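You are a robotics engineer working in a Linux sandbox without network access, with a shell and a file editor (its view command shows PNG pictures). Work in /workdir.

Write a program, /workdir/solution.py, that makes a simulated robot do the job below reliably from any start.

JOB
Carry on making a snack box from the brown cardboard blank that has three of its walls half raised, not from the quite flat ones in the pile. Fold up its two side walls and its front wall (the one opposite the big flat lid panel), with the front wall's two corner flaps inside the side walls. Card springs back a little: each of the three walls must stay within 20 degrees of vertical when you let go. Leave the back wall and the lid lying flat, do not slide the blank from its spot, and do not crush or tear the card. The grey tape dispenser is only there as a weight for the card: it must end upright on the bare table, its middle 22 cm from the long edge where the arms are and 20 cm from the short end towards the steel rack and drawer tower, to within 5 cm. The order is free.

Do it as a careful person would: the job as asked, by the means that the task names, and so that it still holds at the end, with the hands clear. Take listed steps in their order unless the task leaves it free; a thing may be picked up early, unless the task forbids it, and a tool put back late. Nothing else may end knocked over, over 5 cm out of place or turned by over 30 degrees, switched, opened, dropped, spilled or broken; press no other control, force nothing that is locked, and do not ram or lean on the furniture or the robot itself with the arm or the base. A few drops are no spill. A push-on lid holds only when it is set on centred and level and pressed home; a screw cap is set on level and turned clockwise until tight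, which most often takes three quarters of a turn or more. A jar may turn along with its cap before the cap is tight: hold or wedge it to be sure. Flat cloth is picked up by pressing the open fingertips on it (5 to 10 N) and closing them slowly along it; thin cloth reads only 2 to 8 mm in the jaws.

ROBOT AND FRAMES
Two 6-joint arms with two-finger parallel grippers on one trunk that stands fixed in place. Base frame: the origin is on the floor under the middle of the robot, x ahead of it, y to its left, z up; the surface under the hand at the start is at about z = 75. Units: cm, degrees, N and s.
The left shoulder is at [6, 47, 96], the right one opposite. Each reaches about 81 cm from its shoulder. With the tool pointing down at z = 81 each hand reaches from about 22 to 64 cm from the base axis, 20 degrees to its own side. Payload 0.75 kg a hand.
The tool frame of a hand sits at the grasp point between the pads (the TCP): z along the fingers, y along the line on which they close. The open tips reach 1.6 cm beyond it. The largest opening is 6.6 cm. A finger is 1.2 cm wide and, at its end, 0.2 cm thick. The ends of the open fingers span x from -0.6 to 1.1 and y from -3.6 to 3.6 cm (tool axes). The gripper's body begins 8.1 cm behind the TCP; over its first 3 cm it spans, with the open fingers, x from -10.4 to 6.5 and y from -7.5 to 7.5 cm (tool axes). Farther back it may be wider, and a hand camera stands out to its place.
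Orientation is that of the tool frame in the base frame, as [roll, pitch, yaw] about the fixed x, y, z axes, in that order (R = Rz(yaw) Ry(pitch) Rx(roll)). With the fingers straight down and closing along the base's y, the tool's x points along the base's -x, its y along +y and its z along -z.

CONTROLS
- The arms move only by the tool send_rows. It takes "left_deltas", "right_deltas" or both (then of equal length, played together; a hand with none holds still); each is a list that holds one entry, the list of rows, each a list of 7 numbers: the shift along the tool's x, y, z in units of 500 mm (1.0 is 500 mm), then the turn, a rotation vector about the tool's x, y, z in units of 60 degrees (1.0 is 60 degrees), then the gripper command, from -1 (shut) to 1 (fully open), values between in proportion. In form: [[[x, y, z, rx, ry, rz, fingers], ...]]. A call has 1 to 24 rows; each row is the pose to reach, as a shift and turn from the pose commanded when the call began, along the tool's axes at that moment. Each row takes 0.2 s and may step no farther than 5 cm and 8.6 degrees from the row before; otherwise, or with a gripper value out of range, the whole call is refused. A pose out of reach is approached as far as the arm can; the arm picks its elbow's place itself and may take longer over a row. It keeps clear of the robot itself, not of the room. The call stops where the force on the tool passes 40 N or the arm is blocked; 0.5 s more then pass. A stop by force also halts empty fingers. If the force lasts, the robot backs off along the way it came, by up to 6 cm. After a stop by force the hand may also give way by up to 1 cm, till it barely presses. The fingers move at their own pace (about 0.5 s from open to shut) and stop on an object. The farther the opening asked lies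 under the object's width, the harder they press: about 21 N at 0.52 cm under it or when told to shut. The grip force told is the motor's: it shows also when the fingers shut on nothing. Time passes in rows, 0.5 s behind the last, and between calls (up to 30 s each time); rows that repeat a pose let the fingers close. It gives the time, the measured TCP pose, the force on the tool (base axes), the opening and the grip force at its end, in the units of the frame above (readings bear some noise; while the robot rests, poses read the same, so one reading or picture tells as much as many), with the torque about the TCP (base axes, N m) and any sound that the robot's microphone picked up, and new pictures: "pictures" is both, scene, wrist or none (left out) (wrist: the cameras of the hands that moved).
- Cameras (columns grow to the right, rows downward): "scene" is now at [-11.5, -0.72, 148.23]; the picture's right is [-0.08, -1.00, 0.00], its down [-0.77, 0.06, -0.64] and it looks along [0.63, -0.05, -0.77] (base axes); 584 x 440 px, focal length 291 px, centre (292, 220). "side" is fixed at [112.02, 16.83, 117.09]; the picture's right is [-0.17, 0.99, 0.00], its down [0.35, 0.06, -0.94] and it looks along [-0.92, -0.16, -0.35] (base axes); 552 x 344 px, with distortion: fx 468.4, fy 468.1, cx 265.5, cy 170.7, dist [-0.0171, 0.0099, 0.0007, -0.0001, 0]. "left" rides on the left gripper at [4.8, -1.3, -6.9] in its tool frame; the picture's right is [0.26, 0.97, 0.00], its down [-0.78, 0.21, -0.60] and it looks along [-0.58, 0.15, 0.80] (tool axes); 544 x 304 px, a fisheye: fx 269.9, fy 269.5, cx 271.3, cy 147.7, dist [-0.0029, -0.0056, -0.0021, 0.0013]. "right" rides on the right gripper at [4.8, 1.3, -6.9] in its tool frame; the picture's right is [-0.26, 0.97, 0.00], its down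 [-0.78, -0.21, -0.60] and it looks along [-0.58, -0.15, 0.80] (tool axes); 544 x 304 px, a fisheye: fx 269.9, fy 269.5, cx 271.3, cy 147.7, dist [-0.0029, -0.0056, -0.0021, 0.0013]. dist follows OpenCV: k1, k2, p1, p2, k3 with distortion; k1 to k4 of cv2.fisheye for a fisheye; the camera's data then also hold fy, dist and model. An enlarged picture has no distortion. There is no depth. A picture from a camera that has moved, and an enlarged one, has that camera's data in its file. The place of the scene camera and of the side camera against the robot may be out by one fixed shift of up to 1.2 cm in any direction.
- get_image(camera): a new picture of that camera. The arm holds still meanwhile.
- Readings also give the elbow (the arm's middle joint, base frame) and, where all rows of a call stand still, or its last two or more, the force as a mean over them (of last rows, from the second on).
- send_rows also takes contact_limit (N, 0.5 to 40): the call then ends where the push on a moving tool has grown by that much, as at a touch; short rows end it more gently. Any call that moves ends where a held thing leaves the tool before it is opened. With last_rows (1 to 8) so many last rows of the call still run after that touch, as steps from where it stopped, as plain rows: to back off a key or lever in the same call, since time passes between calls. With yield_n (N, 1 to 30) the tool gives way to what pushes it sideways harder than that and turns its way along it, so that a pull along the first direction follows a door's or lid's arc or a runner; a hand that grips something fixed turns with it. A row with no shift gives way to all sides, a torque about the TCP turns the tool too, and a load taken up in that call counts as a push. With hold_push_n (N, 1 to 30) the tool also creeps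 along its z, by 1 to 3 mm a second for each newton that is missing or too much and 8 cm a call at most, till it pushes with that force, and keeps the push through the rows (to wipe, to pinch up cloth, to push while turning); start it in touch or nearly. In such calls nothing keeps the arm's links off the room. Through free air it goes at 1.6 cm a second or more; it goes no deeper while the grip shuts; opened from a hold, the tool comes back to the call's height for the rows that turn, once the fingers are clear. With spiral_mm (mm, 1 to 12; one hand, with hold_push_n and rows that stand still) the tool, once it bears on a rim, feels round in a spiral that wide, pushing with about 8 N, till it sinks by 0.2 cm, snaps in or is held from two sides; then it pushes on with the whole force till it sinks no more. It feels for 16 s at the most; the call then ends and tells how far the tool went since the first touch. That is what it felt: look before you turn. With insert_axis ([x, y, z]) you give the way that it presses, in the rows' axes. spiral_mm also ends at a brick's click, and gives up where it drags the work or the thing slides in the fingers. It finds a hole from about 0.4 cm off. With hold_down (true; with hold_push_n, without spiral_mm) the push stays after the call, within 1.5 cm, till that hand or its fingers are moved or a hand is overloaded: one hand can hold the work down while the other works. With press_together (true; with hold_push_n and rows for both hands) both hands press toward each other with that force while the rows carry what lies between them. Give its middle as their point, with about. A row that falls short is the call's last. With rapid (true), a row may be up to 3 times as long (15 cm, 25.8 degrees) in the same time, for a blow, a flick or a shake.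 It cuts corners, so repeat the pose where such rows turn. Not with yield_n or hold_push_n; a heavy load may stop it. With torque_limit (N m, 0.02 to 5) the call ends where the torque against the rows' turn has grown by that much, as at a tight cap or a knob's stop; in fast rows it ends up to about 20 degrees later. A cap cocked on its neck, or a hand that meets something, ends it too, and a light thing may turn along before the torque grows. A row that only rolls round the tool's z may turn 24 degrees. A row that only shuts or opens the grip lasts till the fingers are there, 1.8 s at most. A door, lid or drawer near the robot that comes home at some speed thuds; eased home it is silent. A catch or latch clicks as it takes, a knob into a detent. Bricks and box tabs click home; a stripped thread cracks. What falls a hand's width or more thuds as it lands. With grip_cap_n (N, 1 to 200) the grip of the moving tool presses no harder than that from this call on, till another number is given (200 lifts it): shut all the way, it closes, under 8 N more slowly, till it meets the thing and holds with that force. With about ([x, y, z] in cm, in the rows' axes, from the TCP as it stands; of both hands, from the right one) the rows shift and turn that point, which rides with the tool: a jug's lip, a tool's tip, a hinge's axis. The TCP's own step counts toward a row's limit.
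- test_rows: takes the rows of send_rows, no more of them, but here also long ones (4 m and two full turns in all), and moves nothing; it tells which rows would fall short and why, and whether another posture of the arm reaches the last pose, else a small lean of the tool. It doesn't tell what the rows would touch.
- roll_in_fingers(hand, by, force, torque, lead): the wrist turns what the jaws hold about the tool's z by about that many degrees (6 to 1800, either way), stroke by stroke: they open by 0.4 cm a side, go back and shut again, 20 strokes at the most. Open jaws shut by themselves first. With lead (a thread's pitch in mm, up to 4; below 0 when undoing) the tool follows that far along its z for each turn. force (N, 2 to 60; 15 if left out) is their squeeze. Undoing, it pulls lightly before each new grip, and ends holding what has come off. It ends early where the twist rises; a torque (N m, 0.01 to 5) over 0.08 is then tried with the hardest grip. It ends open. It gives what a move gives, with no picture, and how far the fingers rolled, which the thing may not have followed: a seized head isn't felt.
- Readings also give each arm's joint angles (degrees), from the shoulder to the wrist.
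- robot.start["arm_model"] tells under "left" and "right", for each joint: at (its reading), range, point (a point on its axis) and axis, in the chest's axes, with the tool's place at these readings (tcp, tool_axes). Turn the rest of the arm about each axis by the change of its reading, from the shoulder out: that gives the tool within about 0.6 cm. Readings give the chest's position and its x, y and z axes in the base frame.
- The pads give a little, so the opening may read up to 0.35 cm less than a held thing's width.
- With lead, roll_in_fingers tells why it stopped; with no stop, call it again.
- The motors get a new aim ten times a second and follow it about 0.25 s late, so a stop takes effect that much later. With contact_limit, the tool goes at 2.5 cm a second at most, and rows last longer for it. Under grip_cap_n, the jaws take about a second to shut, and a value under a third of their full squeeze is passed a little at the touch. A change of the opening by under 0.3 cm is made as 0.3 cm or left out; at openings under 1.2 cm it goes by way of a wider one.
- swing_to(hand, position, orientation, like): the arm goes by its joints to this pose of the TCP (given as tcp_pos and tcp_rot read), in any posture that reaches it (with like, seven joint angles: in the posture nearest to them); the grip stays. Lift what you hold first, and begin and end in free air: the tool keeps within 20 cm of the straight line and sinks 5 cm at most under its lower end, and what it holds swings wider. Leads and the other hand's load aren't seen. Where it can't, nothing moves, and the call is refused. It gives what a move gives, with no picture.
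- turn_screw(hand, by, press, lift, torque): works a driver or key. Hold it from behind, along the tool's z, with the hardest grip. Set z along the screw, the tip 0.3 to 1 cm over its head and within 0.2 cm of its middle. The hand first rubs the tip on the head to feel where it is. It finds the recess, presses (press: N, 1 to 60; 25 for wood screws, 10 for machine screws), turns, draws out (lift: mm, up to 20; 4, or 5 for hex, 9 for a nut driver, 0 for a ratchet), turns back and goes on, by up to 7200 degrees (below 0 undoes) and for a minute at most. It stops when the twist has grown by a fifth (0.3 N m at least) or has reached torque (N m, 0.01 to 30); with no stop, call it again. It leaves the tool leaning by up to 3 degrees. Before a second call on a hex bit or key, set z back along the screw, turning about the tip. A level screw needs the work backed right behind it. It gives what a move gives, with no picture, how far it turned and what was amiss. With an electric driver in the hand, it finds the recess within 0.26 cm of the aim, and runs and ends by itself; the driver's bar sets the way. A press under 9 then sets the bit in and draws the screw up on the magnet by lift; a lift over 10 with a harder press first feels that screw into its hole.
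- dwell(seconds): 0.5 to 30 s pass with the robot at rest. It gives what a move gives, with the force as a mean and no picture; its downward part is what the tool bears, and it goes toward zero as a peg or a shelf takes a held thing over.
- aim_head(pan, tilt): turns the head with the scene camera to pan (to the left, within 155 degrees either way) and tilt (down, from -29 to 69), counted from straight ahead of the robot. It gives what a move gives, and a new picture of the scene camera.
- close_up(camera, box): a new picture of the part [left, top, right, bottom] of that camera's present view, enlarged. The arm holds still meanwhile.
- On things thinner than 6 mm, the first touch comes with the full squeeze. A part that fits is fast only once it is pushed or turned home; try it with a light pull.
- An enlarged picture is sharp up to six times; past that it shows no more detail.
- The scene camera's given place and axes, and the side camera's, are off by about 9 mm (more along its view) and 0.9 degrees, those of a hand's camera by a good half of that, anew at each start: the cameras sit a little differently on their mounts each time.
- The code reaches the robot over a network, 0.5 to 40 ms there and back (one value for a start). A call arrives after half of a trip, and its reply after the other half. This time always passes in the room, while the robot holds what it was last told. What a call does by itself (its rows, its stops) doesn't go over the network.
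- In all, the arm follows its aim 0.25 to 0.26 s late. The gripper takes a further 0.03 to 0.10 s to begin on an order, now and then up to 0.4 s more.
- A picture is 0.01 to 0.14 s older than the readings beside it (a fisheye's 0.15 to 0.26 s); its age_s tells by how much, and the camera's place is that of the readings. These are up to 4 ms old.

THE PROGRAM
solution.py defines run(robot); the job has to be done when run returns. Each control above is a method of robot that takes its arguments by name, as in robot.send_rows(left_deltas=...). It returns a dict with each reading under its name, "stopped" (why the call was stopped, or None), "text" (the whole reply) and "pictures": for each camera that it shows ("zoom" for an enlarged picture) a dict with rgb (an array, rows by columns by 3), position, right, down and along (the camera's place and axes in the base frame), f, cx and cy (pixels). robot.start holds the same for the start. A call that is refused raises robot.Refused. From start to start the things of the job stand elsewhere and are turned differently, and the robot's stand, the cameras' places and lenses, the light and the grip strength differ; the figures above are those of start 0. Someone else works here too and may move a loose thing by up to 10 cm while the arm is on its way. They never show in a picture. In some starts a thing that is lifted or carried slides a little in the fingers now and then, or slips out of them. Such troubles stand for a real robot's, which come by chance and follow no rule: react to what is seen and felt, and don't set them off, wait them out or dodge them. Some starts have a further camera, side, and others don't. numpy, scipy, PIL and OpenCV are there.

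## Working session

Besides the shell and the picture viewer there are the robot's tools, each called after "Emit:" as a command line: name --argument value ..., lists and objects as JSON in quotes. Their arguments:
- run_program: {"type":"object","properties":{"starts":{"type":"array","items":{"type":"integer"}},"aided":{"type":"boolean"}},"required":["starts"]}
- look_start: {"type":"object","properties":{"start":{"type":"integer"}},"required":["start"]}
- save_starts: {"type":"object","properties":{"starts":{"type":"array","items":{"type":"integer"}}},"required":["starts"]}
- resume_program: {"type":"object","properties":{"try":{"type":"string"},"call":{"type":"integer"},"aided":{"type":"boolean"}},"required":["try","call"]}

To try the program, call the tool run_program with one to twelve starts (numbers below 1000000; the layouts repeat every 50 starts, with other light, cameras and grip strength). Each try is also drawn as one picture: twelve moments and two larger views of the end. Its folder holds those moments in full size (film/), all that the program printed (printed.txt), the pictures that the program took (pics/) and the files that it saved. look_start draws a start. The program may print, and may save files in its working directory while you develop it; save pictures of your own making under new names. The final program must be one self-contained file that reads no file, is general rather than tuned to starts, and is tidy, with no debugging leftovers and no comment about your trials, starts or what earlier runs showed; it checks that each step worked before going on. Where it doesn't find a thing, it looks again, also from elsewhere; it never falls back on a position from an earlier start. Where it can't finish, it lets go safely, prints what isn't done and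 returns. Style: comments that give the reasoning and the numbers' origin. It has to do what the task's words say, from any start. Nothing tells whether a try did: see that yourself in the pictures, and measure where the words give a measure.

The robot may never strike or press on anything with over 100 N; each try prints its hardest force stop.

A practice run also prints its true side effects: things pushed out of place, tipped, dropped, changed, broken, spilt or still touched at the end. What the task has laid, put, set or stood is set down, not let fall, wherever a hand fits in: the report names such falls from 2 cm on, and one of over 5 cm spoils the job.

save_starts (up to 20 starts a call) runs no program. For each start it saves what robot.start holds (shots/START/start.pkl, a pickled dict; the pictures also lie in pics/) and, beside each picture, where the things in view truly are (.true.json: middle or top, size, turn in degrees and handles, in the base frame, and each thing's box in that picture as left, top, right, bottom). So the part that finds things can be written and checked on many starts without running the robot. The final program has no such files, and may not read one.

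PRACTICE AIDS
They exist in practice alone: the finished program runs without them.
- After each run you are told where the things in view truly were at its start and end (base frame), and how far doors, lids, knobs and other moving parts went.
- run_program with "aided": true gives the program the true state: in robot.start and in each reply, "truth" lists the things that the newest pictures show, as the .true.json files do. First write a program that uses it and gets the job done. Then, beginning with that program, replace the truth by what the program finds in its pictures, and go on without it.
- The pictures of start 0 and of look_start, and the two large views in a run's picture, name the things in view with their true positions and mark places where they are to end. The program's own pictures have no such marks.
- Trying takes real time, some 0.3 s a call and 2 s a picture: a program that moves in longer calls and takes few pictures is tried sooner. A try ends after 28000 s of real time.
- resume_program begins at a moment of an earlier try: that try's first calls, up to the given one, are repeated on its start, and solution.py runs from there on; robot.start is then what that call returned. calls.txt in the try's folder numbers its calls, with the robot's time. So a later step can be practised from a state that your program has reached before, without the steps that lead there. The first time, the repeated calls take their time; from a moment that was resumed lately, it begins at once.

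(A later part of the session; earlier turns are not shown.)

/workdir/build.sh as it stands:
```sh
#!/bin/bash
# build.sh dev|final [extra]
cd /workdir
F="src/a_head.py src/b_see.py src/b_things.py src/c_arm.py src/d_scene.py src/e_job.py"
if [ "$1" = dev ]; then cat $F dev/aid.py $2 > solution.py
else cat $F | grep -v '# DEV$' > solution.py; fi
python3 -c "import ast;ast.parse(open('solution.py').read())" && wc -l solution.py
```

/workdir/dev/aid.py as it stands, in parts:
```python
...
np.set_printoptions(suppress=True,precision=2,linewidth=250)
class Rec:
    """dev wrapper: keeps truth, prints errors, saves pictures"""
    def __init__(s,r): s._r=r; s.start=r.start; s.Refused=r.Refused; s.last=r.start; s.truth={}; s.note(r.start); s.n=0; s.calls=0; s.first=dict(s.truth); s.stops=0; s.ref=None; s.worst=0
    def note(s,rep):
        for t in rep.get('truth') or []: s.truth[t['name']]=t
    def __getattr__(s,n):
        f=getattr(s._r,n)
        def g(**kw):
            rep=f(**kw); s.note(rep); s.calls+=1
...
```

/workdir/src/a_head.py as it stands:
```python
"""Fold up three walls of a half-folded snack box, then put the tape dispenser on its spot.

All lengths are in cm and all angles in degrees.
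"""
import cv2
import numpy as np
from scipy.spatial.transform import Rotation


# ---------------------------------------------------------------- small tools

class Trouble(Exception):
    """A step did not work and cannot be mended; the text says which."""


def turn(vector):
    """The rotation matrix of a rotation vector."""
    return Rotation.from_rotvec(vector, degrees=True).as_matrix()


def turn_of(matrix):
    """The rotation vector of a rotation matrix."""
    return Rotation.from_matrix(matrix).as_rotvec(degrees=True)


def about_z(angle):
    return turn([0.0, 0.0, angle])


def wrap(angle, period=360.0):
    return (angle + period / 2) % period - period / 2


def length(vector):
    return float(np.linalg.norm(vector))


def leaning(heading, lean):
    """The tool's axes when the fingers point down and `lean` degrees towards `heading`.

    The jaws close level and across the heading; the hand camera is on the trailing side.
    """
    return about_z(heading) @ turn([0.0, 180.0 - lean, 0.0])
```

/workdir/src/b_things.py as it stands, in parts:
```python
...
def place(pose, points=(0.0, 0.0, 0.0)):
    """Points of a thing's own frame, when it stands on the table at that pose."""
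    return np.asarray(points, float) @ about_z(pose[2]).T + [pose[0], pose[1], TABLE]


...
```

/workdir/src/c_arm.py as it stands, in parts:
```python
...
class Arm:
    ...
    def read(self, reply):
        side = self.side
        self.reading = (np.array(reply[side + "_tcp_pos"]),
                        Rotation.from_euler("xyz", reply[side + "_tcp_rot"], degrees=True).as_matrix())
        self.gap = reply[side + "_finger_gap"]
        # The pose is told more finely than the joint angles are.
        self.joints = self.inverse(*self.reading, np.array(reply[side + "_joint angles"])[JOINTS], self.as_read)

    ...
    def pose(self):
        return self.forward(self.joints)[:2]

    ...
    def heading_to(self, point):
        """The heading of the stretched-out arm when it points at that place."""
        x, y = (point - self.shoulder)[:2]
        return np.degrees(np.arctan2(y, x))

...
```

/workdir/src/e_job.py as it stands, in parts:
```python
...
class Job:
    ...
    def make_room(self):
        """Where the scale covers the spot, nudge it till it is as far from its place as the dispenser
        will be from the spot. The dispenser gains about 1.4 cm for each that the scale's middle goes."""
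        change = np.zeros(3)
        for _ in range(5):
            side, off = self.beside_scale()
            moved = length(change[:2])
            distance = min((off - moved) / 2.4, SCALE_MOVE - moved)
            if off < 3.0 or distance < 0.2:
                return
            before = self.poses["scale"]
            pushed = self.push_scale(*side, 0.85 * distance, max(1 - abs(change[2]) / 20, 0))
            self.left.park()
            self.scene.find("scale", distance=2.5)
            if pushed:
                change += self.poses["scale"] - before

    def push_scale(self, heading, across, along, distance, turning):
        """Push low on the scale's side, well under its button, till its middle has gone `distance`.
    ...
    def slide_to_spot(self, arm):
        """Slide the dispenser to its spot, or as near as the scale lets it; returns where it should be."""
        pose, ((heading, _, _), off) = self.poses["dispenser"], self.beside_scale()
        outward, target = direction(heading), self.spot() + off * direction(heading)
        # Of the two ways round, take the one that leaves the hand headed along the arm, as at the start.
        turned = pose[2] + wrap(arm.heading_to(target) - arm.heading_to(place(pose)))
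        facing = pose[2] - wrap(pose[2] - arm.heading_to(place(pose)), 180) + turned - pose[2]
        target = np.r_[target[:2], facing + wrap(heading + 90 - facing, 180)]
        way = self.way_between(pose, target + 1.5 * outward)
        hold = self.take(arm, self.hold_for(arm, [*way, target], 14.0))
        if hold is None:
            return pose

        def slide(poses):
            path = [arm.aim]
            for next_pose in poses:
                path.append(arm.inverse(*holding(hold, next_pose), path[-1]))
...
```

```bash
cd /workdir; head -n 52 runs/018_start25/printed.txt | cut -c1-220
```

```text
[5] found blank look0 0.64 [47.94 -8.85  0.91] offset [-0.06  1.15  0.91]
[7] found dispenser look0 0.57 [53.97 -8.79  0.89] err [ 0.03 -0.03 -0.02]
[9] found blank look0 0.67 [47.94 -8.85  0.9 ] err [-0.    0.   -0.01]
[11] sight right blank miss [-0.27  1.22  0.1   0.76 -0.32 -0.06] sup 0.48 0.49 mount 0.64 sd [1.5  1.51 0.86]
[16] pushed front miss [ 0.09 -0.11 -0.07] lean 25 slack 17.4 F 12 gap 0.00 F=91.3 R=55.1 L=54.7 box=[48.0,-10.0,75.0],180.0,0 disp=[54.0,-10.0,78.7],0.0,0 scale=[48.3,20.0,75.9],-90.0,0
[21] found blank look0 0.63 [47.91 -8.85  0.87] err [-0.02  0.01 -0.04]
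[23] found dispenser look0 0.57 [54.02 -8.79  0.87] err [ 0.08 -0.03 -0.04]
[25] sight right blank miss [ 0.07  0.41 -0.12 -1.09  0.68 -0.04] sup 0.56 0.53 mount 0.68 sd [0.27 0.33 0.23]
[29] pushed right miss [ 0.06 -0.01  0.01] lean 25 slack 17.6 F 15 gap 0.00 F=83.3 R=89.5 L=54.6 box=[48.0,-10.0,75.0],180.0,0 disp=[54.0,-10.0,78.7],0.0,0 scale=[48.3,20.0,75.9],-90.0,0
[34] found blank look0 0.56 [47.91 -8.87  0.94] err [-0.03 -0.01  0.03]
[36] found dispenser look0 0.56 [54.02 -8.79  0.96] err [ 0.08 -0.03  0.05]
[38] sight left blank miss [-0.18  1.64 -0.72  2.43  3.13  1.83] sup 0.54 0.51 mount 0.57 sd [1.56 1.53 0.98]
[42] pushed left miss [ 0.01  0.03 -0.05] lean 30 slack 7.6 F 22 gap 0.00 F=83.1 R=80.5 L=87.7 box=[48.0,-10.0,75.0],180.0,0 disp=[54.0,-10.0,78.7],0.0,0 scale=[48.3,20.0,75.9],-90.0,0
[47] found blank look0 0.58 [47.89 -8.88  0.94] err [-0.05 -0.02  0.03]
[49] found dispenser look0 0.58 [53.98 -8.79  0.94] err [ 0.04 -0.03  0.03]
[51] found table look0 0.75 [21.65 36.61  0.96] err [-0.04 -0.1 ]
[53] found scale look0 0.67 [47.62 21.04  0.99] err [-0.14 -0.1   0.08]
[55] sight left scale miss [-0.08  0.24 -0.22  0.26  1.64 -0.15] sup 0.64 0.75 mount 0.67 sd [0.26 0.24 0.22]
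[65] pushed scale 2.8 miss [-0.51  0.    0.14] lean 20 slack 19.8 F 18 gap 0.00 F=83.1 R=80.4 L=78.7 box=[48.0,-10.0,75.0],180.0,0 disp=[54.0,-10.0,78.7],0.0,0 scale=[49.0,22.6,75.9],-103.0,0
[70] found scale look0 0.69 [ 48.3   23.7  -12.39] err [-0.12 -0.15 -0.3 ]
[72] sight left scale miss [ 0.06 -0.1   0.03 -0.03  0.    0.07] sup 0.60 0.73 mount 0.69 sd [0.2  0.2  0.19]
[83] pushed scale 0.6 miss [-0.22  0.    0.12] lean 20 slack 17.6 F 14 gap 0.00 F=83.1 R=80.4 L=78.7 box=[48.0,-10.0,75.0],180.0,0 disp=[54.0,-10.0,78.7],0.0,0 scale=[49.2,23.0,75.9],-104.0,0
[88] found scale look0 0.68 [ 48.45  24.08 -13.16] err [-0.17 -0.08 -0.07]
[90] sight left scale miss [ 0.05 -0.03 -0.   -0.    0.01 -0.06] sup 0.60 0.74 mount 0.69 sd [0.19 0.2  0.19]
[97] pushed scale 0.3 miss [-0.25  0.   -0.05] lean 20 slack 17.3 F 10 gap 0.00 F=83.1 R=80.4 L=78.7 box=[48.0,-10.0,75.0],180.0,0 disp=[54.0,-10.0,78.7],0.0,0 scale=[49.2,23.2,75.9],-104.0,0
[102] found scale look0 0.68 [ 48.53  24.28 -13.51] err [-0.08 -0.08 -0.42]
[104] sight left scale miss [-0.    0.05 -0.    0.09  0.08 -0.04] sup 0.62 0.77 mount 0.69 sd [0.19 0.2  0.19]
[111] pushed scale 0.2 miss [-0.1  -0.01 -0.01] lean 20 slack 17.2 F 10 gap 0.00 F=83.1 R=80.4 L=78.7 box=[48.0,-10.0,75.0],180.0,0 disp=[54.0,-10.0,78.7],0.0,0 scale=[49.2,23.2,75.9],-104.0,0
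[116] found scale look0 0.69 [ 48.55  24.28 -13.54] err [-0.06 -0.08 -0.45]
[118] sight left scale miss [ 0.05 -0.04  0.01 -0.02 -0.   -0.09] sup 0.62 0.75 mount 0.70 sd [0.19 0.2  0.19]
[125] pushed scale 0.2 miss [-0.17  0.07 -0.11] lean 19 slack 17.1 F 9 gap 0.00 F=83.1 R=80.4 L=78.7 box=[48.0,-10.0,75.0],180.0,0 disp=[54.0,-10.0,78.7],0.0,0 scale=[49.3,23.3,75.9],-105.0,0
[130] found scale look0 0.68 [ 48.56  24.4  -13.71] err [-0.15 -0.06  0.38]
[132] sight right dispenser miss [ 0.01 -0.33 -0.06  0.39  0.69  0.14] sup 0.57 0.62 mount 0.68 sd [0.22 0.24 0.23]
[135] sight right dispenser miss [-0.05  0.01  0.03  0.    0.15  0.23] sup 0.60 0.65 mount 0.69 sd [0.19 0.22 0.21]
[139] shut miss [ 0.1  -0.01 -0.02] lean 35 slack 8.5 F 14 gap 1.87 F=83.0 R=80.4 L=78.6 box=[48.0,-10.0,75.0],180.0,0 disp=[54.0,-10.0,78.7],0.0,0 scale=[49.3,23.3,75.9],-105.0,0
[140] stage [55.06 -8.49 83.2 ] lean 35 slack 7.7 F 15 gap 1.87 F=83.0 R=80.3 L=78.6 box=[48.0,-10.0,75.1],180.0,0 disp=[54.8,-9.7,80.1],-1.0,1 scale=[49.3,23.3,75.9],-105.0,0
[141] stage [59.12 -8.74 92.1 ] lean 36 slack 3.8 F 23 gap 1.87 F=83.0 R=80.3 L=78.6 box=[48.0,-10.0,75.1],180.0,0 disp=[58.7,-10.1,89.0],-1.0,1 scale=[49.3,23.3,75.9],-105.0,0
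[143] stage [31.13 14.69 91.82] lean 35 slack 3.9 F 11 gap 1.87 F=83.0 R=80.3 L=78.6 box=[48.0,-10.0,75.1],180.0,0 disp=[31.5,13.3,89.0],90.0,0 scale=[49.3,23.3,75.9],-105.0,0
[144] stage [29.89 12.36 83.39] lean 35 slack 7.7 F 21 gap 1.87 F=83.0 R=80.3 L=78.6 box=[48.0,-10.0,75.1],180.0,0 disp=[30.2,11.1,80.5],91.0,1 scale=[49.3,23.3,75.9],-105.0,0
[145] stage [29.55 11.72 81.97] lean 35 slack 8.5 F 20 gap 1.87 F=83.0 R=80.3 L=78.6 box=[48.0,-10.0,75.1],180.0,0 disp=[29.8,10.6,79.1],91.0,1 scale=[49.3,23.3,75.9],-105.0,0
[146] down [29.43 11.46 81.57] lean 35 slack 8.7 F 7 gap 1.87 F=83.0 R=80.3 L=78.6 box=[48.0,-10.0,75.1],180.0,0 disp=[29.7,10.3,78.7],91.0,0 scale=[49.3,23.3,75.9],-105.0,0
[152] found dispenser look0 0.65 [29.33 11.08 91.85] err [ 0.01  0.03 -0.06]
[154] found scale look0 0.68 [ 48.58  24.39 -13.79] err [-0.13 -0.07  0.3 ]
[156] sight left dispenser miss [-0.69  0.69 -0.18 -0.49 -1.19  0.12] sup 0.48 0.59 mount 0.70 sd [0.21 0.23 0.19]
[159] sight left dispenser miss [ 1.02 -0.16 -0.33 -0.74  0.08 -1.27] sup 0.38 0.22 mount 0.70 sd [0.21 0.2  0.19]
[163] found dispenser look0 0.66 [34.05  6.19 91.73] err [ 0.05  0.07 -0.18]
[165] found scale look0 0.69 [ 48.56  24.4  -13.72] err [-0.15 -0.06  0.37]
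[167] sight left dispenser miss [ 0.42 -0.41 -0.09 -0.46  0.02 -0.24] sup 0.60 0.66 mount 0.70 sd [0.21 0.2  0.2 ]
[170] sight left dispenser miss [ 0.06 -0.09 -0.01  0.05  0.34 -0.15] sup 0.55 0.61 mount 0.70 sd [0.21 0.2  0.2 ]
[172] shut miss [-0.01  0.1  -0.13] lean 20 slack 17.4 F 8 gap 1.87 F=83.0 R=80.3 L=78.6 box=[48.0,-10.0,75.1],180.0,0 disp=[34.3,5.2,78.6],91.0,0 scale=[49.3,23.3,75.9],-105.0,0
[175] slid [ 43.15  11.4  165.48] [42.34 11.64 81.92] lean 20 slack 15.8 F 17 gap 1.87 F=83.0 R=80.3 L=78.6 box=[48.0,-10.0,75.1],180.0,0 disp=[43.8,10.4,78.6],164.0,0 scale=[49.3,23.3,75.9],-105.0,0
[176] slid [ 43.48  12.77 165.73] [42.65 13.09 81.96] lean 21 slack 16.8 F 22 gap 1.87 F=83.0 R=80.3 L=78.6 box=[48.0,-10.0,75.1],180.0,0 disp=[44.1,11.8,78.6],165.0,1 scale=[49.3,23.3,75.9],-105.0,0
```

View /workdir/runs/018_start25/film.png

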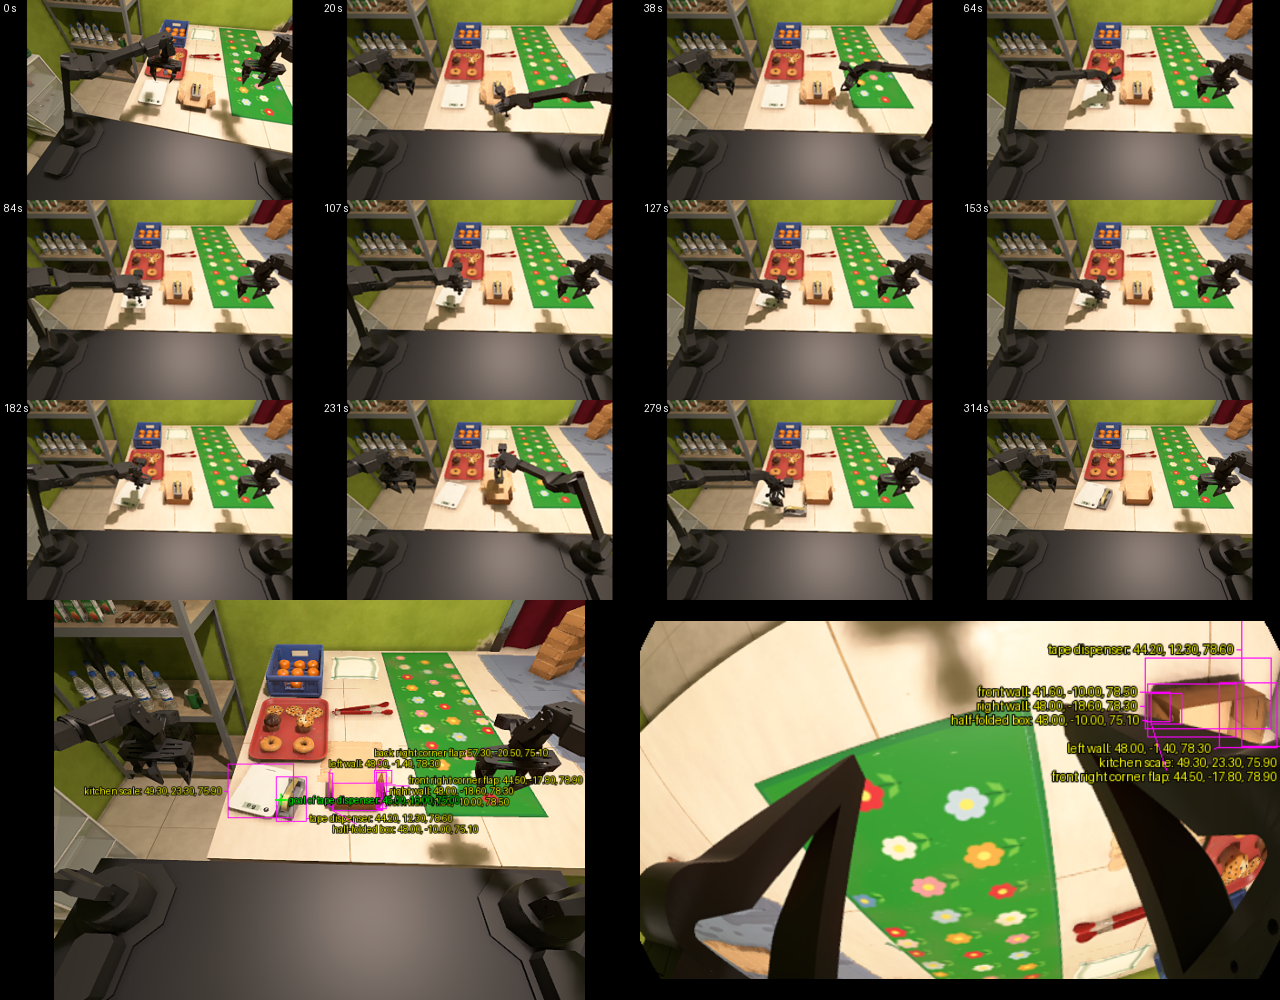

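```bash
cd /workdir; python3 - <<'E'
p='src/e_job.py'; s=open(p).read()
s=s.replace("if off < 3.0 or distance < 0.2:","if off < 3.0 or distance < 0.3:")
s=s.replace("pushed = self.push_scale(*side, 0.85 * distance, max(1 - abs(change[2]) / 20, 0))","pushed = self.push_scale(*side, 0.9 * distance + 0.15, max(1 - abs(change[2]) / 20, 0))")
a=s.index("        # Of the two ways round"); b=s.index("        way = self.way_between")
s=s[:a]+'''        # Of the two ways round, take the one in which the end that is now towards the arm stays so.
        facing = arm.heading_to(target) + pose[2] - wrap(pose[2] - arm.heading_to(place(pose)), 180)
        facing -= arm.heading_to(place(pose))
        target = np.r_[target[:2], facing + wrap(heading + 90 - facing, 180)]
'''+s[b:]
open(p,'w').write(s)
p='dev/aid.py'; s=open(p).read()
s=s.replace("class Rec:","_print=print\ndef print(*a):\n    _print(*a,file=open('log.txt','a'))\n    if str(a[0]).startswith(('END','Not done')): _print(*a)\nclass Rec:")
open(p,'w').write(s)
E
./build.sh dev
```

```text
1193 solution.py
```

Emit:
run_program --starts '[16,9,5,8,13,35,0,41,20,46]' --aided true

```text
start 16: the program crashed; ended at 466 s after 216 calls; force stops 0; side effects: tape dispenser was dropped, not set down; picture: runs/019_start16/film.png
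truly, at the start (base frame, cm): left wall middle [53.0, -5.1, 77.7], turned to 54.9 degrees (shut 90.0, open 0.0); right wall middle [53.0, -24.9, 77.7], turned to 54.8 degrees (shut 90.0, open 0.0); front wall middle [45.0, -15.0, 77.9], turned to 54.8 degrees (shut 90.0, open 0.0); tape dispenser middle [59.0, -15.0, 78.7], turned 0.0 degrees; packing table's front top [43.0, -3.0, 75.0], turned -90.0 degrees; kitchen scale tare button middle [47.1, 9.5, 76.9], slid to -0.0 (shut 0.0, open 0.2); front right corner flap middle [47.4, -22.8, 79.6], turned to 90.0 degrees (shut 90.0, open 0.0); front left corner flap middle [47.4, -7.2, 79.6], turned to 90.0 degrees (shut 90.0, open 0.0); front left locking tongue middle [49.5, -4.5, 78.6], turned to -0.0 degrees (shut 25.0, open 0.0); front right locking tongue middle [49.5, -25.6, 78.6], turned to -0.0 degrees (shut 25.0, open 0.0); back right locking tongue middle [56.5, -25.6, 78.6], turned to -0.0 degrees (shut 25.0, open 0.0); back left locking tongue middle [56.5, -4.5, 78.6], turned to -0.0 degrees (shut 25.0, open 0.0); kitchen scale middle [55.7, 15.0, 75.9], turned -90.0 degrees; half-folded box middle [53.0, -15.0, 75.0], turned 180.0 degrees; back right corner flap middle [62.3, -25.5, 75.1], turned to 0.1 degrees (shut 90.0, open 0.0); back left corner flap middle [62.3, -4.5, 75.0], turned to 0.0 degrees (shut 90.0, open 0.0)
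truly, at the end (base frame, cm): left wall middle [53.0, -6.5, 78.3], turned to 80.4 degrees (shut 90.0, open 0.0); right wall middle [53.0, -23.6, 78.3], turned to 80.3 degrees (shut 90.0, open 0.0); front wall middle [46.5, -15.0, 78.5], turned to 82.1 degrees (shut 90.0, open 0.0); tape dispenser middle [31.6, 17.1, 78.6], turned 93.0 degrees; packing table's front top [43.0, -3.0, 75.0], turned -90.0 degrees; front right locking tongue middle [49.5, -23.7, 79.4], turned to -0.0 degrees (shut 25.0, open 0.0); front right corner flap middle [49.4, -22.8, 78.9], turned to 90.0 degrees (shut 90.0, open 0.0); back right locking tongue middle [56.5, -23.8, 79.4], turned to -0.0 degrees (shut 25.0, open 0.0); half-folded box middle [53.0, -15.0, 75.1], turned 180.0 degrees; front left corner flap middle [49.4, -7.2, 78.9], turned to 90.0 degrees (shut 90.0, open 0.0); back right corner flap middle [62.3, -25.5, 75.1], turned to 0.0 degrees (shut 90.0, open 0.0); front left locking tongue middle [49.5, -6.3, 79.4], turned to -0.0 degrees (shut 25.0, open 0.0)
truly, parts that move: left wall turns from 90 (shut) to 0 (open) degrees: 54.9 at the start, 54.8 to 89.2 on the way, 80.4 at the end; right wall turns from 90 (shut) to 0 (open) degrees: 54.8 at the start, 54.8 to 89.4 on the way, 80.3 at the end; front wall turns from 90 (shut) to 0 (open) degrees: 54.8 at the start, 54.8 to 90.4 on the way, 82.1 at the end; kitchen scale tare button slides from 0 (shut) to 2 (open) mm: -0 at the start, -0 to -0 on the way, -0 at the end; front right corner flap turns from 90 (shut) to 0 (open) degrees: 90 at the start, 90 to 90 on the way, 90 at the end; front left corner flap turns from 90 (shut) to 0 (open) degrees: 90 at the start, 90 to 90 on the way, 90 at the end; front left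 locking tongue turns from 25 (shut) to 0 (open) degrees: -0 at the start, -0 to -0 on the way, -0 at the end; front right locking tongue turns from 25 (shut) to 0 (open) degrees: -0 at the start, -0 to -0 on the way, -0 at the end
Traceback (most recent call last):
  File "solution.py", line 1131, in run
    job.do()
    ~~~~~~^^
  File "solution.py", line 851, in do
    self.move_dispenser()
    ~~~~~~~~~~~~~~~~~~~^^
  File "solution.py", line 996, in move_dispenser
    expected = leg(arm)
  File "solution.py", line 1100, in slide_to_spot
    hold = self.take(arm, self.hold_for(arm, [*way, target], 14.0))
  File "solution.py", line 1014, in take
    if not self.sight(arm, "dispenser", position + 6 * behind + 7 * UP, rotation):
           ~~~~~~~~~~^^^^^^^^^^^^^^^^^^^^^^^^^^^^^^^^^^^^^^^^^^^^^^^^^^^^^^^^^^^^
  File "solution.py", line 874, in sight
    if self.scene.sight(arm, name):
       ~~~~~~~~~~~~~~~~^^^^^^^^^^^
  File "solution.py", line 738, in sight
    change, found = search(view, lambda v: carried(pieces, v[..., :3], v[..., 3:], pivot), spread, tries)
                    ~~~~~~^^^^^^^^^^^^^^^^^^^^^^^^^^^^^^^^^^^^^^^^^^^^^^^^^^^^^^^^^^^^^^^^^^^^^^^^^^^^^^^
  File "solution.py", line 238, in search
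    ranks = np.concatenate([support(view, model(values[first:first + 500])[:, ::2], blurred)
                            ~~~~~~~^^^^^^^^^^^^^^^^^^^^^^^^^^^^^^^^^^^^^^^^^^^^^^^^^^^^^^^^^
  File "solution.py", line 202, in support
    found = agreement(view.blurred(1.2) if edges is None else edges, middles, normals)
  File "solution.py", line 126, in agreement
    found, x, y = sample(edges, pixels), normals[..., 0], normals[..., 1]
                  ~~~~~~^^^^^^^^^^^^^^^
  File "solution.py", line 102, in sample
    grid = pixels.reshape(-1, pixels.shape[-2], 2).astype(np.float32)
           ~~~~~~~~~~~~~~^^^^^^^^^^^^^^^^^^^^^^^^^
ValueError: cannot reshape array of size 0 into shape (0,2)

start 9: the program ran to its end; ended at 178 s after 126 calls; force stops 0; side effects: none; picture: runs/019_start9/film.png
truly, at the start (base frame, cm): left wall middle [53.0, 4.9, 77.7], turned to 54.9 degrees (shut 90.0, open 0.0); right wall middle [53.0, -14.9, 77.7], turned to 54.9 degrees (shut 90.0, open 0.0); front wall middle [45.0, -5.0, 77.9], turned to 55.0 degrees (shut 90.0, open 0.0); tape dispenser middle [59.0, -5.0, 78.7], turned 0.0 degrees; packing table's front top [43.0, 7.0, 75.0], turned -90.0 degrees; front right corner flap middle [47.4, -12.8, 79.6], turned to 90.0 degrees (shut 90.0, open 0.0); front left corner flap middle [47.4, 2.8, 79.6], turned to 90.0 degrees (shut 90.0, open 0.0); front right locking tongue middle [49.5, -15.5, 78.6], turned to -0.0 degrees (shut 25.0, open 0.0); front left locking tongue middle [49.5, 5.5, 78.6], turned to -0.0 degrees (shut 25.0, open 0.0); back right locking tongue middle [56.5, -15.5, 78.6], turned to -0.0 degrees (shut 25.0, open 0.0); back left locking tongue middle [56.5, 5.5, 78.6], turned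 to -0.0 degrees (shut 25.0, open 0.0); half-folded box middle [53.0, -5.0, 75.0], turned -180.0 degrees; kitchen scale tare button middle [55.7, 19.5, 76.9], slid to -0.0 (shut 0.0, open 0.2); back right corner flap middle [62.3, -15.5, 75.1], turned to 0.1 degrees (shut 90.0, open 0.0); back left corner flap middle [62.3, 5.5, 75.1], turned to 0.1 degrees (shut 90.0, open 0.0); back wall middle [62.5, -5.0, 75.0], turned to 0.0 degrees (shut 90.0, open 0.0)
truly, at the end (base frame, cm): left wall middle [53.0, 3.5, 78.3], turned to 80.5 degrees (shut 90.0, open 0.0); right wall middle [53.0, -13.5, 78.3], turned to 81.5 degrees (shut 90.0, open 0.0); front wall middle [46.5, -5.0, 78.5], turned to 81.2 degrees (shut 90.0, open 0.0); tape dispenser middle [59.0, -5.0, 78.7], turned 0.0 degrees; packing table's front top [43.0, 7.0, 75.0], turned -90.0 degrees; front right locking tongue middle [49.5, -13.7, 79.4], turned to -0.0 degrees (shut 25.0, open 0.0); kitchen scale tare button middle [55.7, 19.5, 76.9], slid to -0.0 (shut 0.0, open 0.2); front right corner flap middle [49.4, -12.8, 78.9], turned to 90.0 degrees (shut 90.0, open 0.0); back right locking tongue middle [56.5, -13.7, 79.4], turned to -0.0 degrees (shut 25.0, open 0.0); front left locking tongue middle [49.5, 3.7, 79.4], turned to -0.0 degrees (shut 25.0, open 0.0); kitchen scale middle [64.3, 25.0, 75.9], turned -90.0 degrees; front left corner flap middle [49.4, 2.8, 78.9], turned to 90.0 degrees (shut 90.0, open 0.0)
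truly, parts that move: left wall turns from 90 (shut) to 0 (open) degrees: 54.9 at the start, 54.9 to 89.2 on the way, 80.5 at the end; right wall turns from 90 (shut) to 0 (open) degrees: 54.9 at the start, 54.9 to 90.3 on the way, 81.5 at the end; front wall turns from 90 (shut) to 0 (open) degrees: 55 at the start, 55 to 89.4 on the way, 81.2 at the end; front right corner flap turns from 90 (shut) to 0 (open) degrees: 90 at the start, 90 to 90 on the way, 90 at the end; front left corner flap turns from 90 (shut) to 0 (open) degrees: 90 at the start, 90 to 90 on the way, 90 at the end; front right locking tongue turns from 25 (shut) to 0 (open) degrees: -0 at the start, -0 to -0 on the way, -0 at the end; front left locking tongue turns from 25 (shut) to 0 (open) degrees: -0 at the start, -0 to -0 on the way, -0 at the end; back right locking tongue turns from 25 (shut) to 0 (open) degrees: -0 at the start, -0 to -0 on the way, -0 at the end
Not done: the dispenser is not on its spot
END t=178 calls 126 stops 0 seen [82.0, 82.0, 81.0] F=81.2 R=81.5 L=80.5 box=[53.0,-5.0,75.0],-180.0,0 disp=[59.0,-5.0,78.7],0.0,0 scale=[64.3,25.0,75.9],-90.0,0 goal 27.51 scale 0.00/0 box 0.00

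start 5: the program ran to its end; ended at 226 s after 129 calls; force stops 0; side effects: none; picture: runs/019_start5/film.png
truly, at the start (base frame, cm): left wall middle [48.0, -5.1, 77.7], turned to 55.2 degrees (shut 90.0, open 0.0); right wall middle [48.0, -24.9, 77.7], turned to 54.9 degrees (shut 90.0, open 0.0); front wall middle [40.0, -15.0, 77.9], turned to 55.2 degrees (shut 90.0, open 0.0); tape dispenser middle [54.0, -15.0, 78.7], turned 0.0 degrees; packing table's front top [38.0, -3.0, 75.0], turned -90.0 degrees; front right locking tongue middle [44.5, -25.5, 78.6], turned to -0.0 degrees (shut 25.0, open 0.0); back right locking tongue middle [51.5, -25.5, 78.6], turned to -0.0 degrees (shut 25.0, open 0.0); front right corner flap middle [42.4, -22.8, 79.6], turned to 90.0 degrees (shut 90.0, open 0.0); kitchen scale tare button middle [40.5, 9.5, 76.9], slid to -0.0 (shut 0.0, open 0.2); front left corner flap middle [42.4, -7.2, 79.6], turned to 90.0 degrees (shut 90.0, open 0.0); front left locking tongue middle [44.5, -4.5, 78.7], turned to -0.0 degrees (shut 25.0, open 0.0); back right corner flap middle [57.3, -25.5, 75.3], turned to 4.8 degrees (shut 90.0, open 0.0); back left locking tongue middle [51.5, -4.5, 78.7], turned to -0.0 degrees (shut 25.0, open 0.0); kitchen scale middle [49.1, 15.0, 75.9], turned -90.0 degrees; half-folded box middle [48.0, -15.0, 75.0], turned 180.0 degrees; back wall middle [57.5, -15.0, 75.0], turned to 0.0 degrees (shut 90.0, open 0.0)
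truly, at the end (base frame, cm): left wall middle [48.0, -6.5, 78.3], turned to 80.7 degrees (shut 90.0, open 0.0); right wall middle [48.0, -23.5, 78.3], turned to 80.5 degrees (shut 90.0, open 0.0); front wall middle [41.5, -15.0, 78.5], turned to 82.5 degrees (shut 90.0, open 0.0); tape dispenser middle [43.9, 7.4, 78.6], turned 165.0 degrees; packing table's front top [38.0, -3.0, 75.0], turned -90.0 degrees; front right locking tongue middle [44.5, -23.7, 79.4], turned to -0.0 degrees (shut 25.0, open 0.0); front right corner flap middle [44.4, -22.8, 78.9], turned to 90.0 degrees (shut 90.0, open 0.0); back right locking tongue middle [51.5, -23.7, 79.4], turned to -0.0 degrees (shut 25.0, open 0.0); kitchen scale tare button middle [40.0, 15.3, 76.9], slid to -0.0 (shut 0.0, open 0.2); half-folded box middle [48.0, -15.0, 75.1], turned 180.0 degrees; back right corner flap middle [57.3, -25.5, 75.2], turned to 4.1 degrees (shut 90.0, open 0.0); front left corner flap middle [44.4, -7.2, 78.9], turned to 90.0 degrees (shut 90.0, open 0.0); kitchen scale middle [49.8, 18.3, 75.9], turned -105.0 degrees; front left locking tongue middle [44.5, -6.3, 79.4], turned to -0.0 degrees (shut 25.0, open 0.0); back left locking tongue middle [51.5, -6.3, 79.4], turned to -0.0 degrees (shut 25.0, open 0.0); back wall middle [57.5, -15.0, 75.1], turned to 0.0 degrees (shut 90.0, open 0.0)
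truly, parts that move: left wall turns from 90 (shut) to 0 (open) degrees: 55.2 at the start, 55.1 to 89.2 on the way, 80.7 at the end; right wall turns from 90 (shut) to 0 (open) degrees: 54.9 at the start, 54.9 to 89.5 on the way, 80.5 at the end; front wall turns from 90 (shut) to 0 (open) degrees: 55.2 at the start, 55.2 to 90.8 on the way, 82.5 at the end; front right locking tongue turns from 25 (shut) to 0 (open) degrees: -0 at the start, -0 to -0 on the way, -0 at the end; back right locking tongue turns from 25 (shut) to 0 (open) degrees: -0 at the start, -0 to -0 on the way, -0 at the end; front right corner flap turns from 90 (shut) to 0 (open) degrees: 90 at the start, 90 to 90 on the way, 90 at the end; kitchen scale tare button slides from 0 (shut) to 2 (open) mm: -0 at the start, -0 to -0 on the way, -0 at the end; front left corner flap turns from 90 (shut) to 0 (open) degrees: 90 at the start, 90 to 90 on the way, 90 at the end
END t=224 calls 129 stops 0 seen [83.0, 81.0, 80.0] F=82.5 R=80.5 L=80.7 box=[48.0,-15.0,75.1],180.0,0 disp=[43.9,7.4,78.6],165.0,0 scale=[49.8,18.3,75.9],-105.0,0 goal 3.76 scale 3.37/-15 box 0.00

start 8: the program ran to its end; ended at 173 s after 102 calls; force stops 0; side effects: none; picture: runs/019_start8/film.png
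truly, at the start (base frame, cm): left wall middle [48.0, -5.1, 77.7], turned to 54.9 degrees (shut 90.0, open 0.0); right wall middle [48.0, -24.9, 77.7], turned to 54.9 degrees (shut 90.0, open 0.0); front wall middle [40.0, -15.0, 77.9], turned to 55.0 degrees (shut 90.0, open 0.0); tape dispenser middle [54.0, -15.0, 78.7], turned 0.0 degrees; packing table's front top [38.0, -3.0, 75.0], turned -90.0 degrees; front left locking tongue middle [44.5, -4.5, 78.6], turned to -0.0 degrees (shut 25.0, open 0.0); front left corner flap middle [42.4, -7.2, 79.6], turned to 90.0 degrees (shut 90.0, open 0.0); back left locking tongue middle [51.5, -4.5, 78.6], turned to -0.0 degrees (shut 25.0, open 0.0); kitchen scale tare button middle [55.4, 18.1, 76.9], slid to -0.0 (shut 0.0, open 0.2); front right corner flap middle [42.4, -22.8, 79.6], turned to 90.0 degrees (shut 90.0, open 0.0); front right locking tongue middle [44.5, -25.5, 78.6], turned to -0.0 degrees (shut 25.0, open 0.0); back right locking tongue middle [51.5, -25.5, 78.6], turned to -0.0 degrees (shut 25.0, open 0.0); back left corner flap middle [57.3, -4.5, 75.1], turned to 0.1 degrees (shut 90.0, open 0.0); kitchen scale middle [64.0, 23.6, 75.9], turned -90.0 degrees; half-folded box middle [48.0, -15.0, 75.0], turned 180.0 degrees; back right corner flap middle [57.3, -25.5, 75.1], turned to 0.1 degrees (shut 90.0, open 0.0)
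truly, at the end (base frame, cm): left wall middle [48.0, -6.5, 78.3], turned to 80.5 degrees (shut 90.0, open 0.0); right wall middle [48.0, -23.6, 78.3], turned to 79.4 degrees (shut 90.0, open 0.0); front wall middle [41.3, -15.0, 78.4], turned to 79.2 degrees (shut 90.0, open 0.0); tape dispenser middle [45.1, 10.8, 78.6], turned 90.0 degrees; packing table's front top [38.0, -3.0, 75.0], turned -90.0 degrees; front right locking tongue middle [44.5, -23.9, 79.4], turned to -0.0 degrees (shut 25.0, open 0.0); front right corner flap middle [44.2, -22.9, 79.0], turned to 90.0 degrees (shut 90.0, open 0.0); back right locking tongue middle [51.5, -23.9, 79.4], turned to -0.0 degrees (shut 25.0, open 0.0); half-folded box middle [48.0, -15.0, 75.0], turned 180.0 degrees; back right corner flap middle [57.3, -25.6, 75.1], turned to 0.0 degrees (shut 90.0, open 0.0); front left corner flap middle [44.2, -7.2, 79.0], turned to 90.0 degrees (shut 90.0, open 0.0); front left locking tongue middle [44.5, -6.3, 79.4], turned to -0.0 degrees (shut 25.0, open 0.0); kitchen scale tare button middle [55.4, 18.1, 76.9], slid to -0.0 (shut 0.0, open 0.2); back left locking tongue middle [51.5, -6.3, 79.4], turned to -0.0 degrees (shut 25.0, open 0.0); back wall middle [57.5, -15.0, 75.0], turned to -0.0 degrees (shut 90.0, open 0.0); kitchen scale middle [64.0, 23.6, 75.9], turned -90.0 degrees
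truly, parts that move: left wall turns from 90 (shut) to 0 (open) degrees: 54.9 at the start, 54.9 to 89.2 on the way, 80.5 at the end; right wall turns from 90 (shut) to 0 (open) degrees: 54.9 at the start, 54.9 to 88.5 on the way, 79.4 at the end; front wall turns from 90 (shut) to 0 (open) degrees: 55 at the start, 55 to 87.8 on the way, 79.2 at the end; front left locking tongue turns from 25 (shut) to 0 (open) degrees: -0 at the start, -0 to -0 on the way, -0 at the end; front left corner flap turns from 90 (shut) to 0 (open) degrees: 90 at the start, 90 to 90 on the way, 90 at the end; back left locking tongue turns from 25 (shut) to 0 (open) degrees: -0 at the start, -0 to -0 on the way, -0 at the end; kitchen scale tare button slides from 0 (shut) to 2 (open) mm: -0 at the start, -0 to -0 on the way, -0 at the end; front right corner flap turns from 90 (shut) to 0 (open) degrees: 90 at the start, 90 to 90 on the way, 90 at the end
END t=171 calls 102 stops 0 seen [79.0, 80.0, 80.0] F=79.2 R=79.4 L=80.5 box=[48.0,-15.0,75.0],180.0,0 disp=[45.1,10.8,78.6],90.0,0 scale=[64.0,23.6,75.9],-90.0,0 goal 0.22 scale 0.00/0 box 0.00

start 13: the program ran to its end; ended at 178 s after 103 calls; force stops 0; side effects: none; picture: runs/019_start13/film.png
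truly, at the start (base frame, cm): left wall middle [48.0, 4.9, 77.7], turned to 54.9 degrees (shut 90.0, open 0.0); right wall middle [48.0, -14.9, 77.7], turned to 54.9 degrees (shut 90.0, open 0.0); front wall middle [40.0, -5.0, 77.9], turned to 55.0 degrees (shut 90.0, open 0.0); tape dispenser middle [54.0, -5.0, 78.7], turned 0.0 degrees; packing table's front top [38.0, 7.0, 75.0], turned -90.0 degrees; front left locking tongue middle [44.5, 5.5, 78.6], turned to -0.0 degrees (shut 25.0, open 0.0); front left corner flap middle [42.4, 2.8, 79.6], turned to 90.0 degrees (shut 90.0, open 0.0); back left locking tongue middle [51.5, 5.5, 78.6], turned to -0.0 degrees (shut 25.0, open 0.0); front right corner flap middle [42.4, -12.8, 79.6], turned to 90.0 degrees (shut 90.0, open 0.0); front right locking tongue middle [44.5, -15.5, 78.6], turned to -0.0 degrees (shut 25.0, open 0.0); kitchen scale tare button middle [55.4, 26.6, 76.9], slid to -0.0 (shut 0.0, open 0.2); back left corner flap middle [57.3, 5.5, 75.1], turned to 0.1 degrees (shut 90.0, open 0.0); back right locking tongue middle [51.5, -15.5, 78.6], turned to -0.0 degrees (shut 25.0, open 0.0); half-folded box middle [48.0, -5.0, 75.0], turned 180.0 degrees; kitchen scale middle [64.0, 32.1, 75.9], turned -90.0 degrees; back wall middle [57.5, -5.0, 75.0], turned to 0.0 degrees (shut 90.0, open 0.0)
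truly, at the end (base frame, cm): left wall middle [48.0, 3.5, 78.3], turned to 80.6 degrees (shut 90.0, open 0.0); right wall middle [48.0, -13.7, 78.3], turned to 79.6 degrees (shut 90.0, open 0.0); front wall middle [41.4, -5.1, 78.5], turned to 80.9 degrees (shut 90.0, open 0.0); tape dispenser middle [44.8, 20.8, 78.6], turned 90.0 degrees; packing table's front top [38.0, 7.0, 75.0], turned -90.0 degrees; kitchen scale tare button middle [55.4, 26.6, 76.9], slid to -0.0 (shut 0.0, open 0.2); front right locking tongue middle [44.5, -13.9, 79.4], turned to -0.0 degrees (shut 25.0, open 0.0); front right corner flap middle [44.3, -12.9, 79.0], turned to 90.0 degrees (shut 90.0, open 0.0); back right locking tongue middle [51.5, -13.9, 79.4], turned to -0.0 degrees (shut 25.0, open 0.0); front left locking tongue middle [44.5, 3.7, 79.4], turned to -0.0 degrees (shut 25.0, open 0.0); front left corner flap middle [44.3, 2.8, 79.0], turned to 90.0 degrees (shut 90.0, open 0.0); kitchen scale middle [64.0, 32.1, 75.9], turned -90.0 degrees; back left locking tongue middle [51.5, 3.7, 79.4], turned to -0.0 degrees (shut 25.0, open 0.0)
truly, parts that move: left wall turns from 90 (shut) to 0 (open) degrees: 54.9 at the start, 54.9 to 89.8 on the way, 80.6 at the end; right wall turns from 90 (shut) to 0 (open) degrees: 54.9 at the start, 54.9 to 88.8 on the way, 79.6 at the end; front wall turns from 90 (shut) to 0 (open) degrees: 55 at the start, 55 to 89.3 on the way, 80.9 at the end; front left locking tongue turns from 25 (shut) to 0 (open) degrees: -0 at the start, -0 to -0 on the way, -0 at the end; front left corner flap turns from 90 (shut) to 0 (open) degrees: 90 at the start, 90 to 90 on the way, 90 at the end; back left locking tongue turns from 25 (shut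) to 0 (open) degrees: -0 at the start, -0 to -0 on the way, -0 at the end; front right corner flap turns from 90 (shut) to 0 (open) degrees: 90 at the start, 90 to 90 on the way, 90 at the end; front right locking tongue turns from 25 (shut) to 0 (open) degrees: -0 at the start, -0 to -0 on the way, -0 at the end
END t=177 calls 103 stops 0 seen [81.0, 80.0, 81.0] F=80.9 R=79.6 L=80.6 box=[48.0,-5.1,75.1],180.0,0 disp=[44.8,20.8,78.6],90.0,0 scale=[64.0,32.1,75.9],-90.0,0 goal 0.28 scale 0.00/0 box 0.10

start 35: the program ran to its end; ended at 203 s after 117 calls; force stops 0; side effects: none; picture: runs/019_start35/film.png
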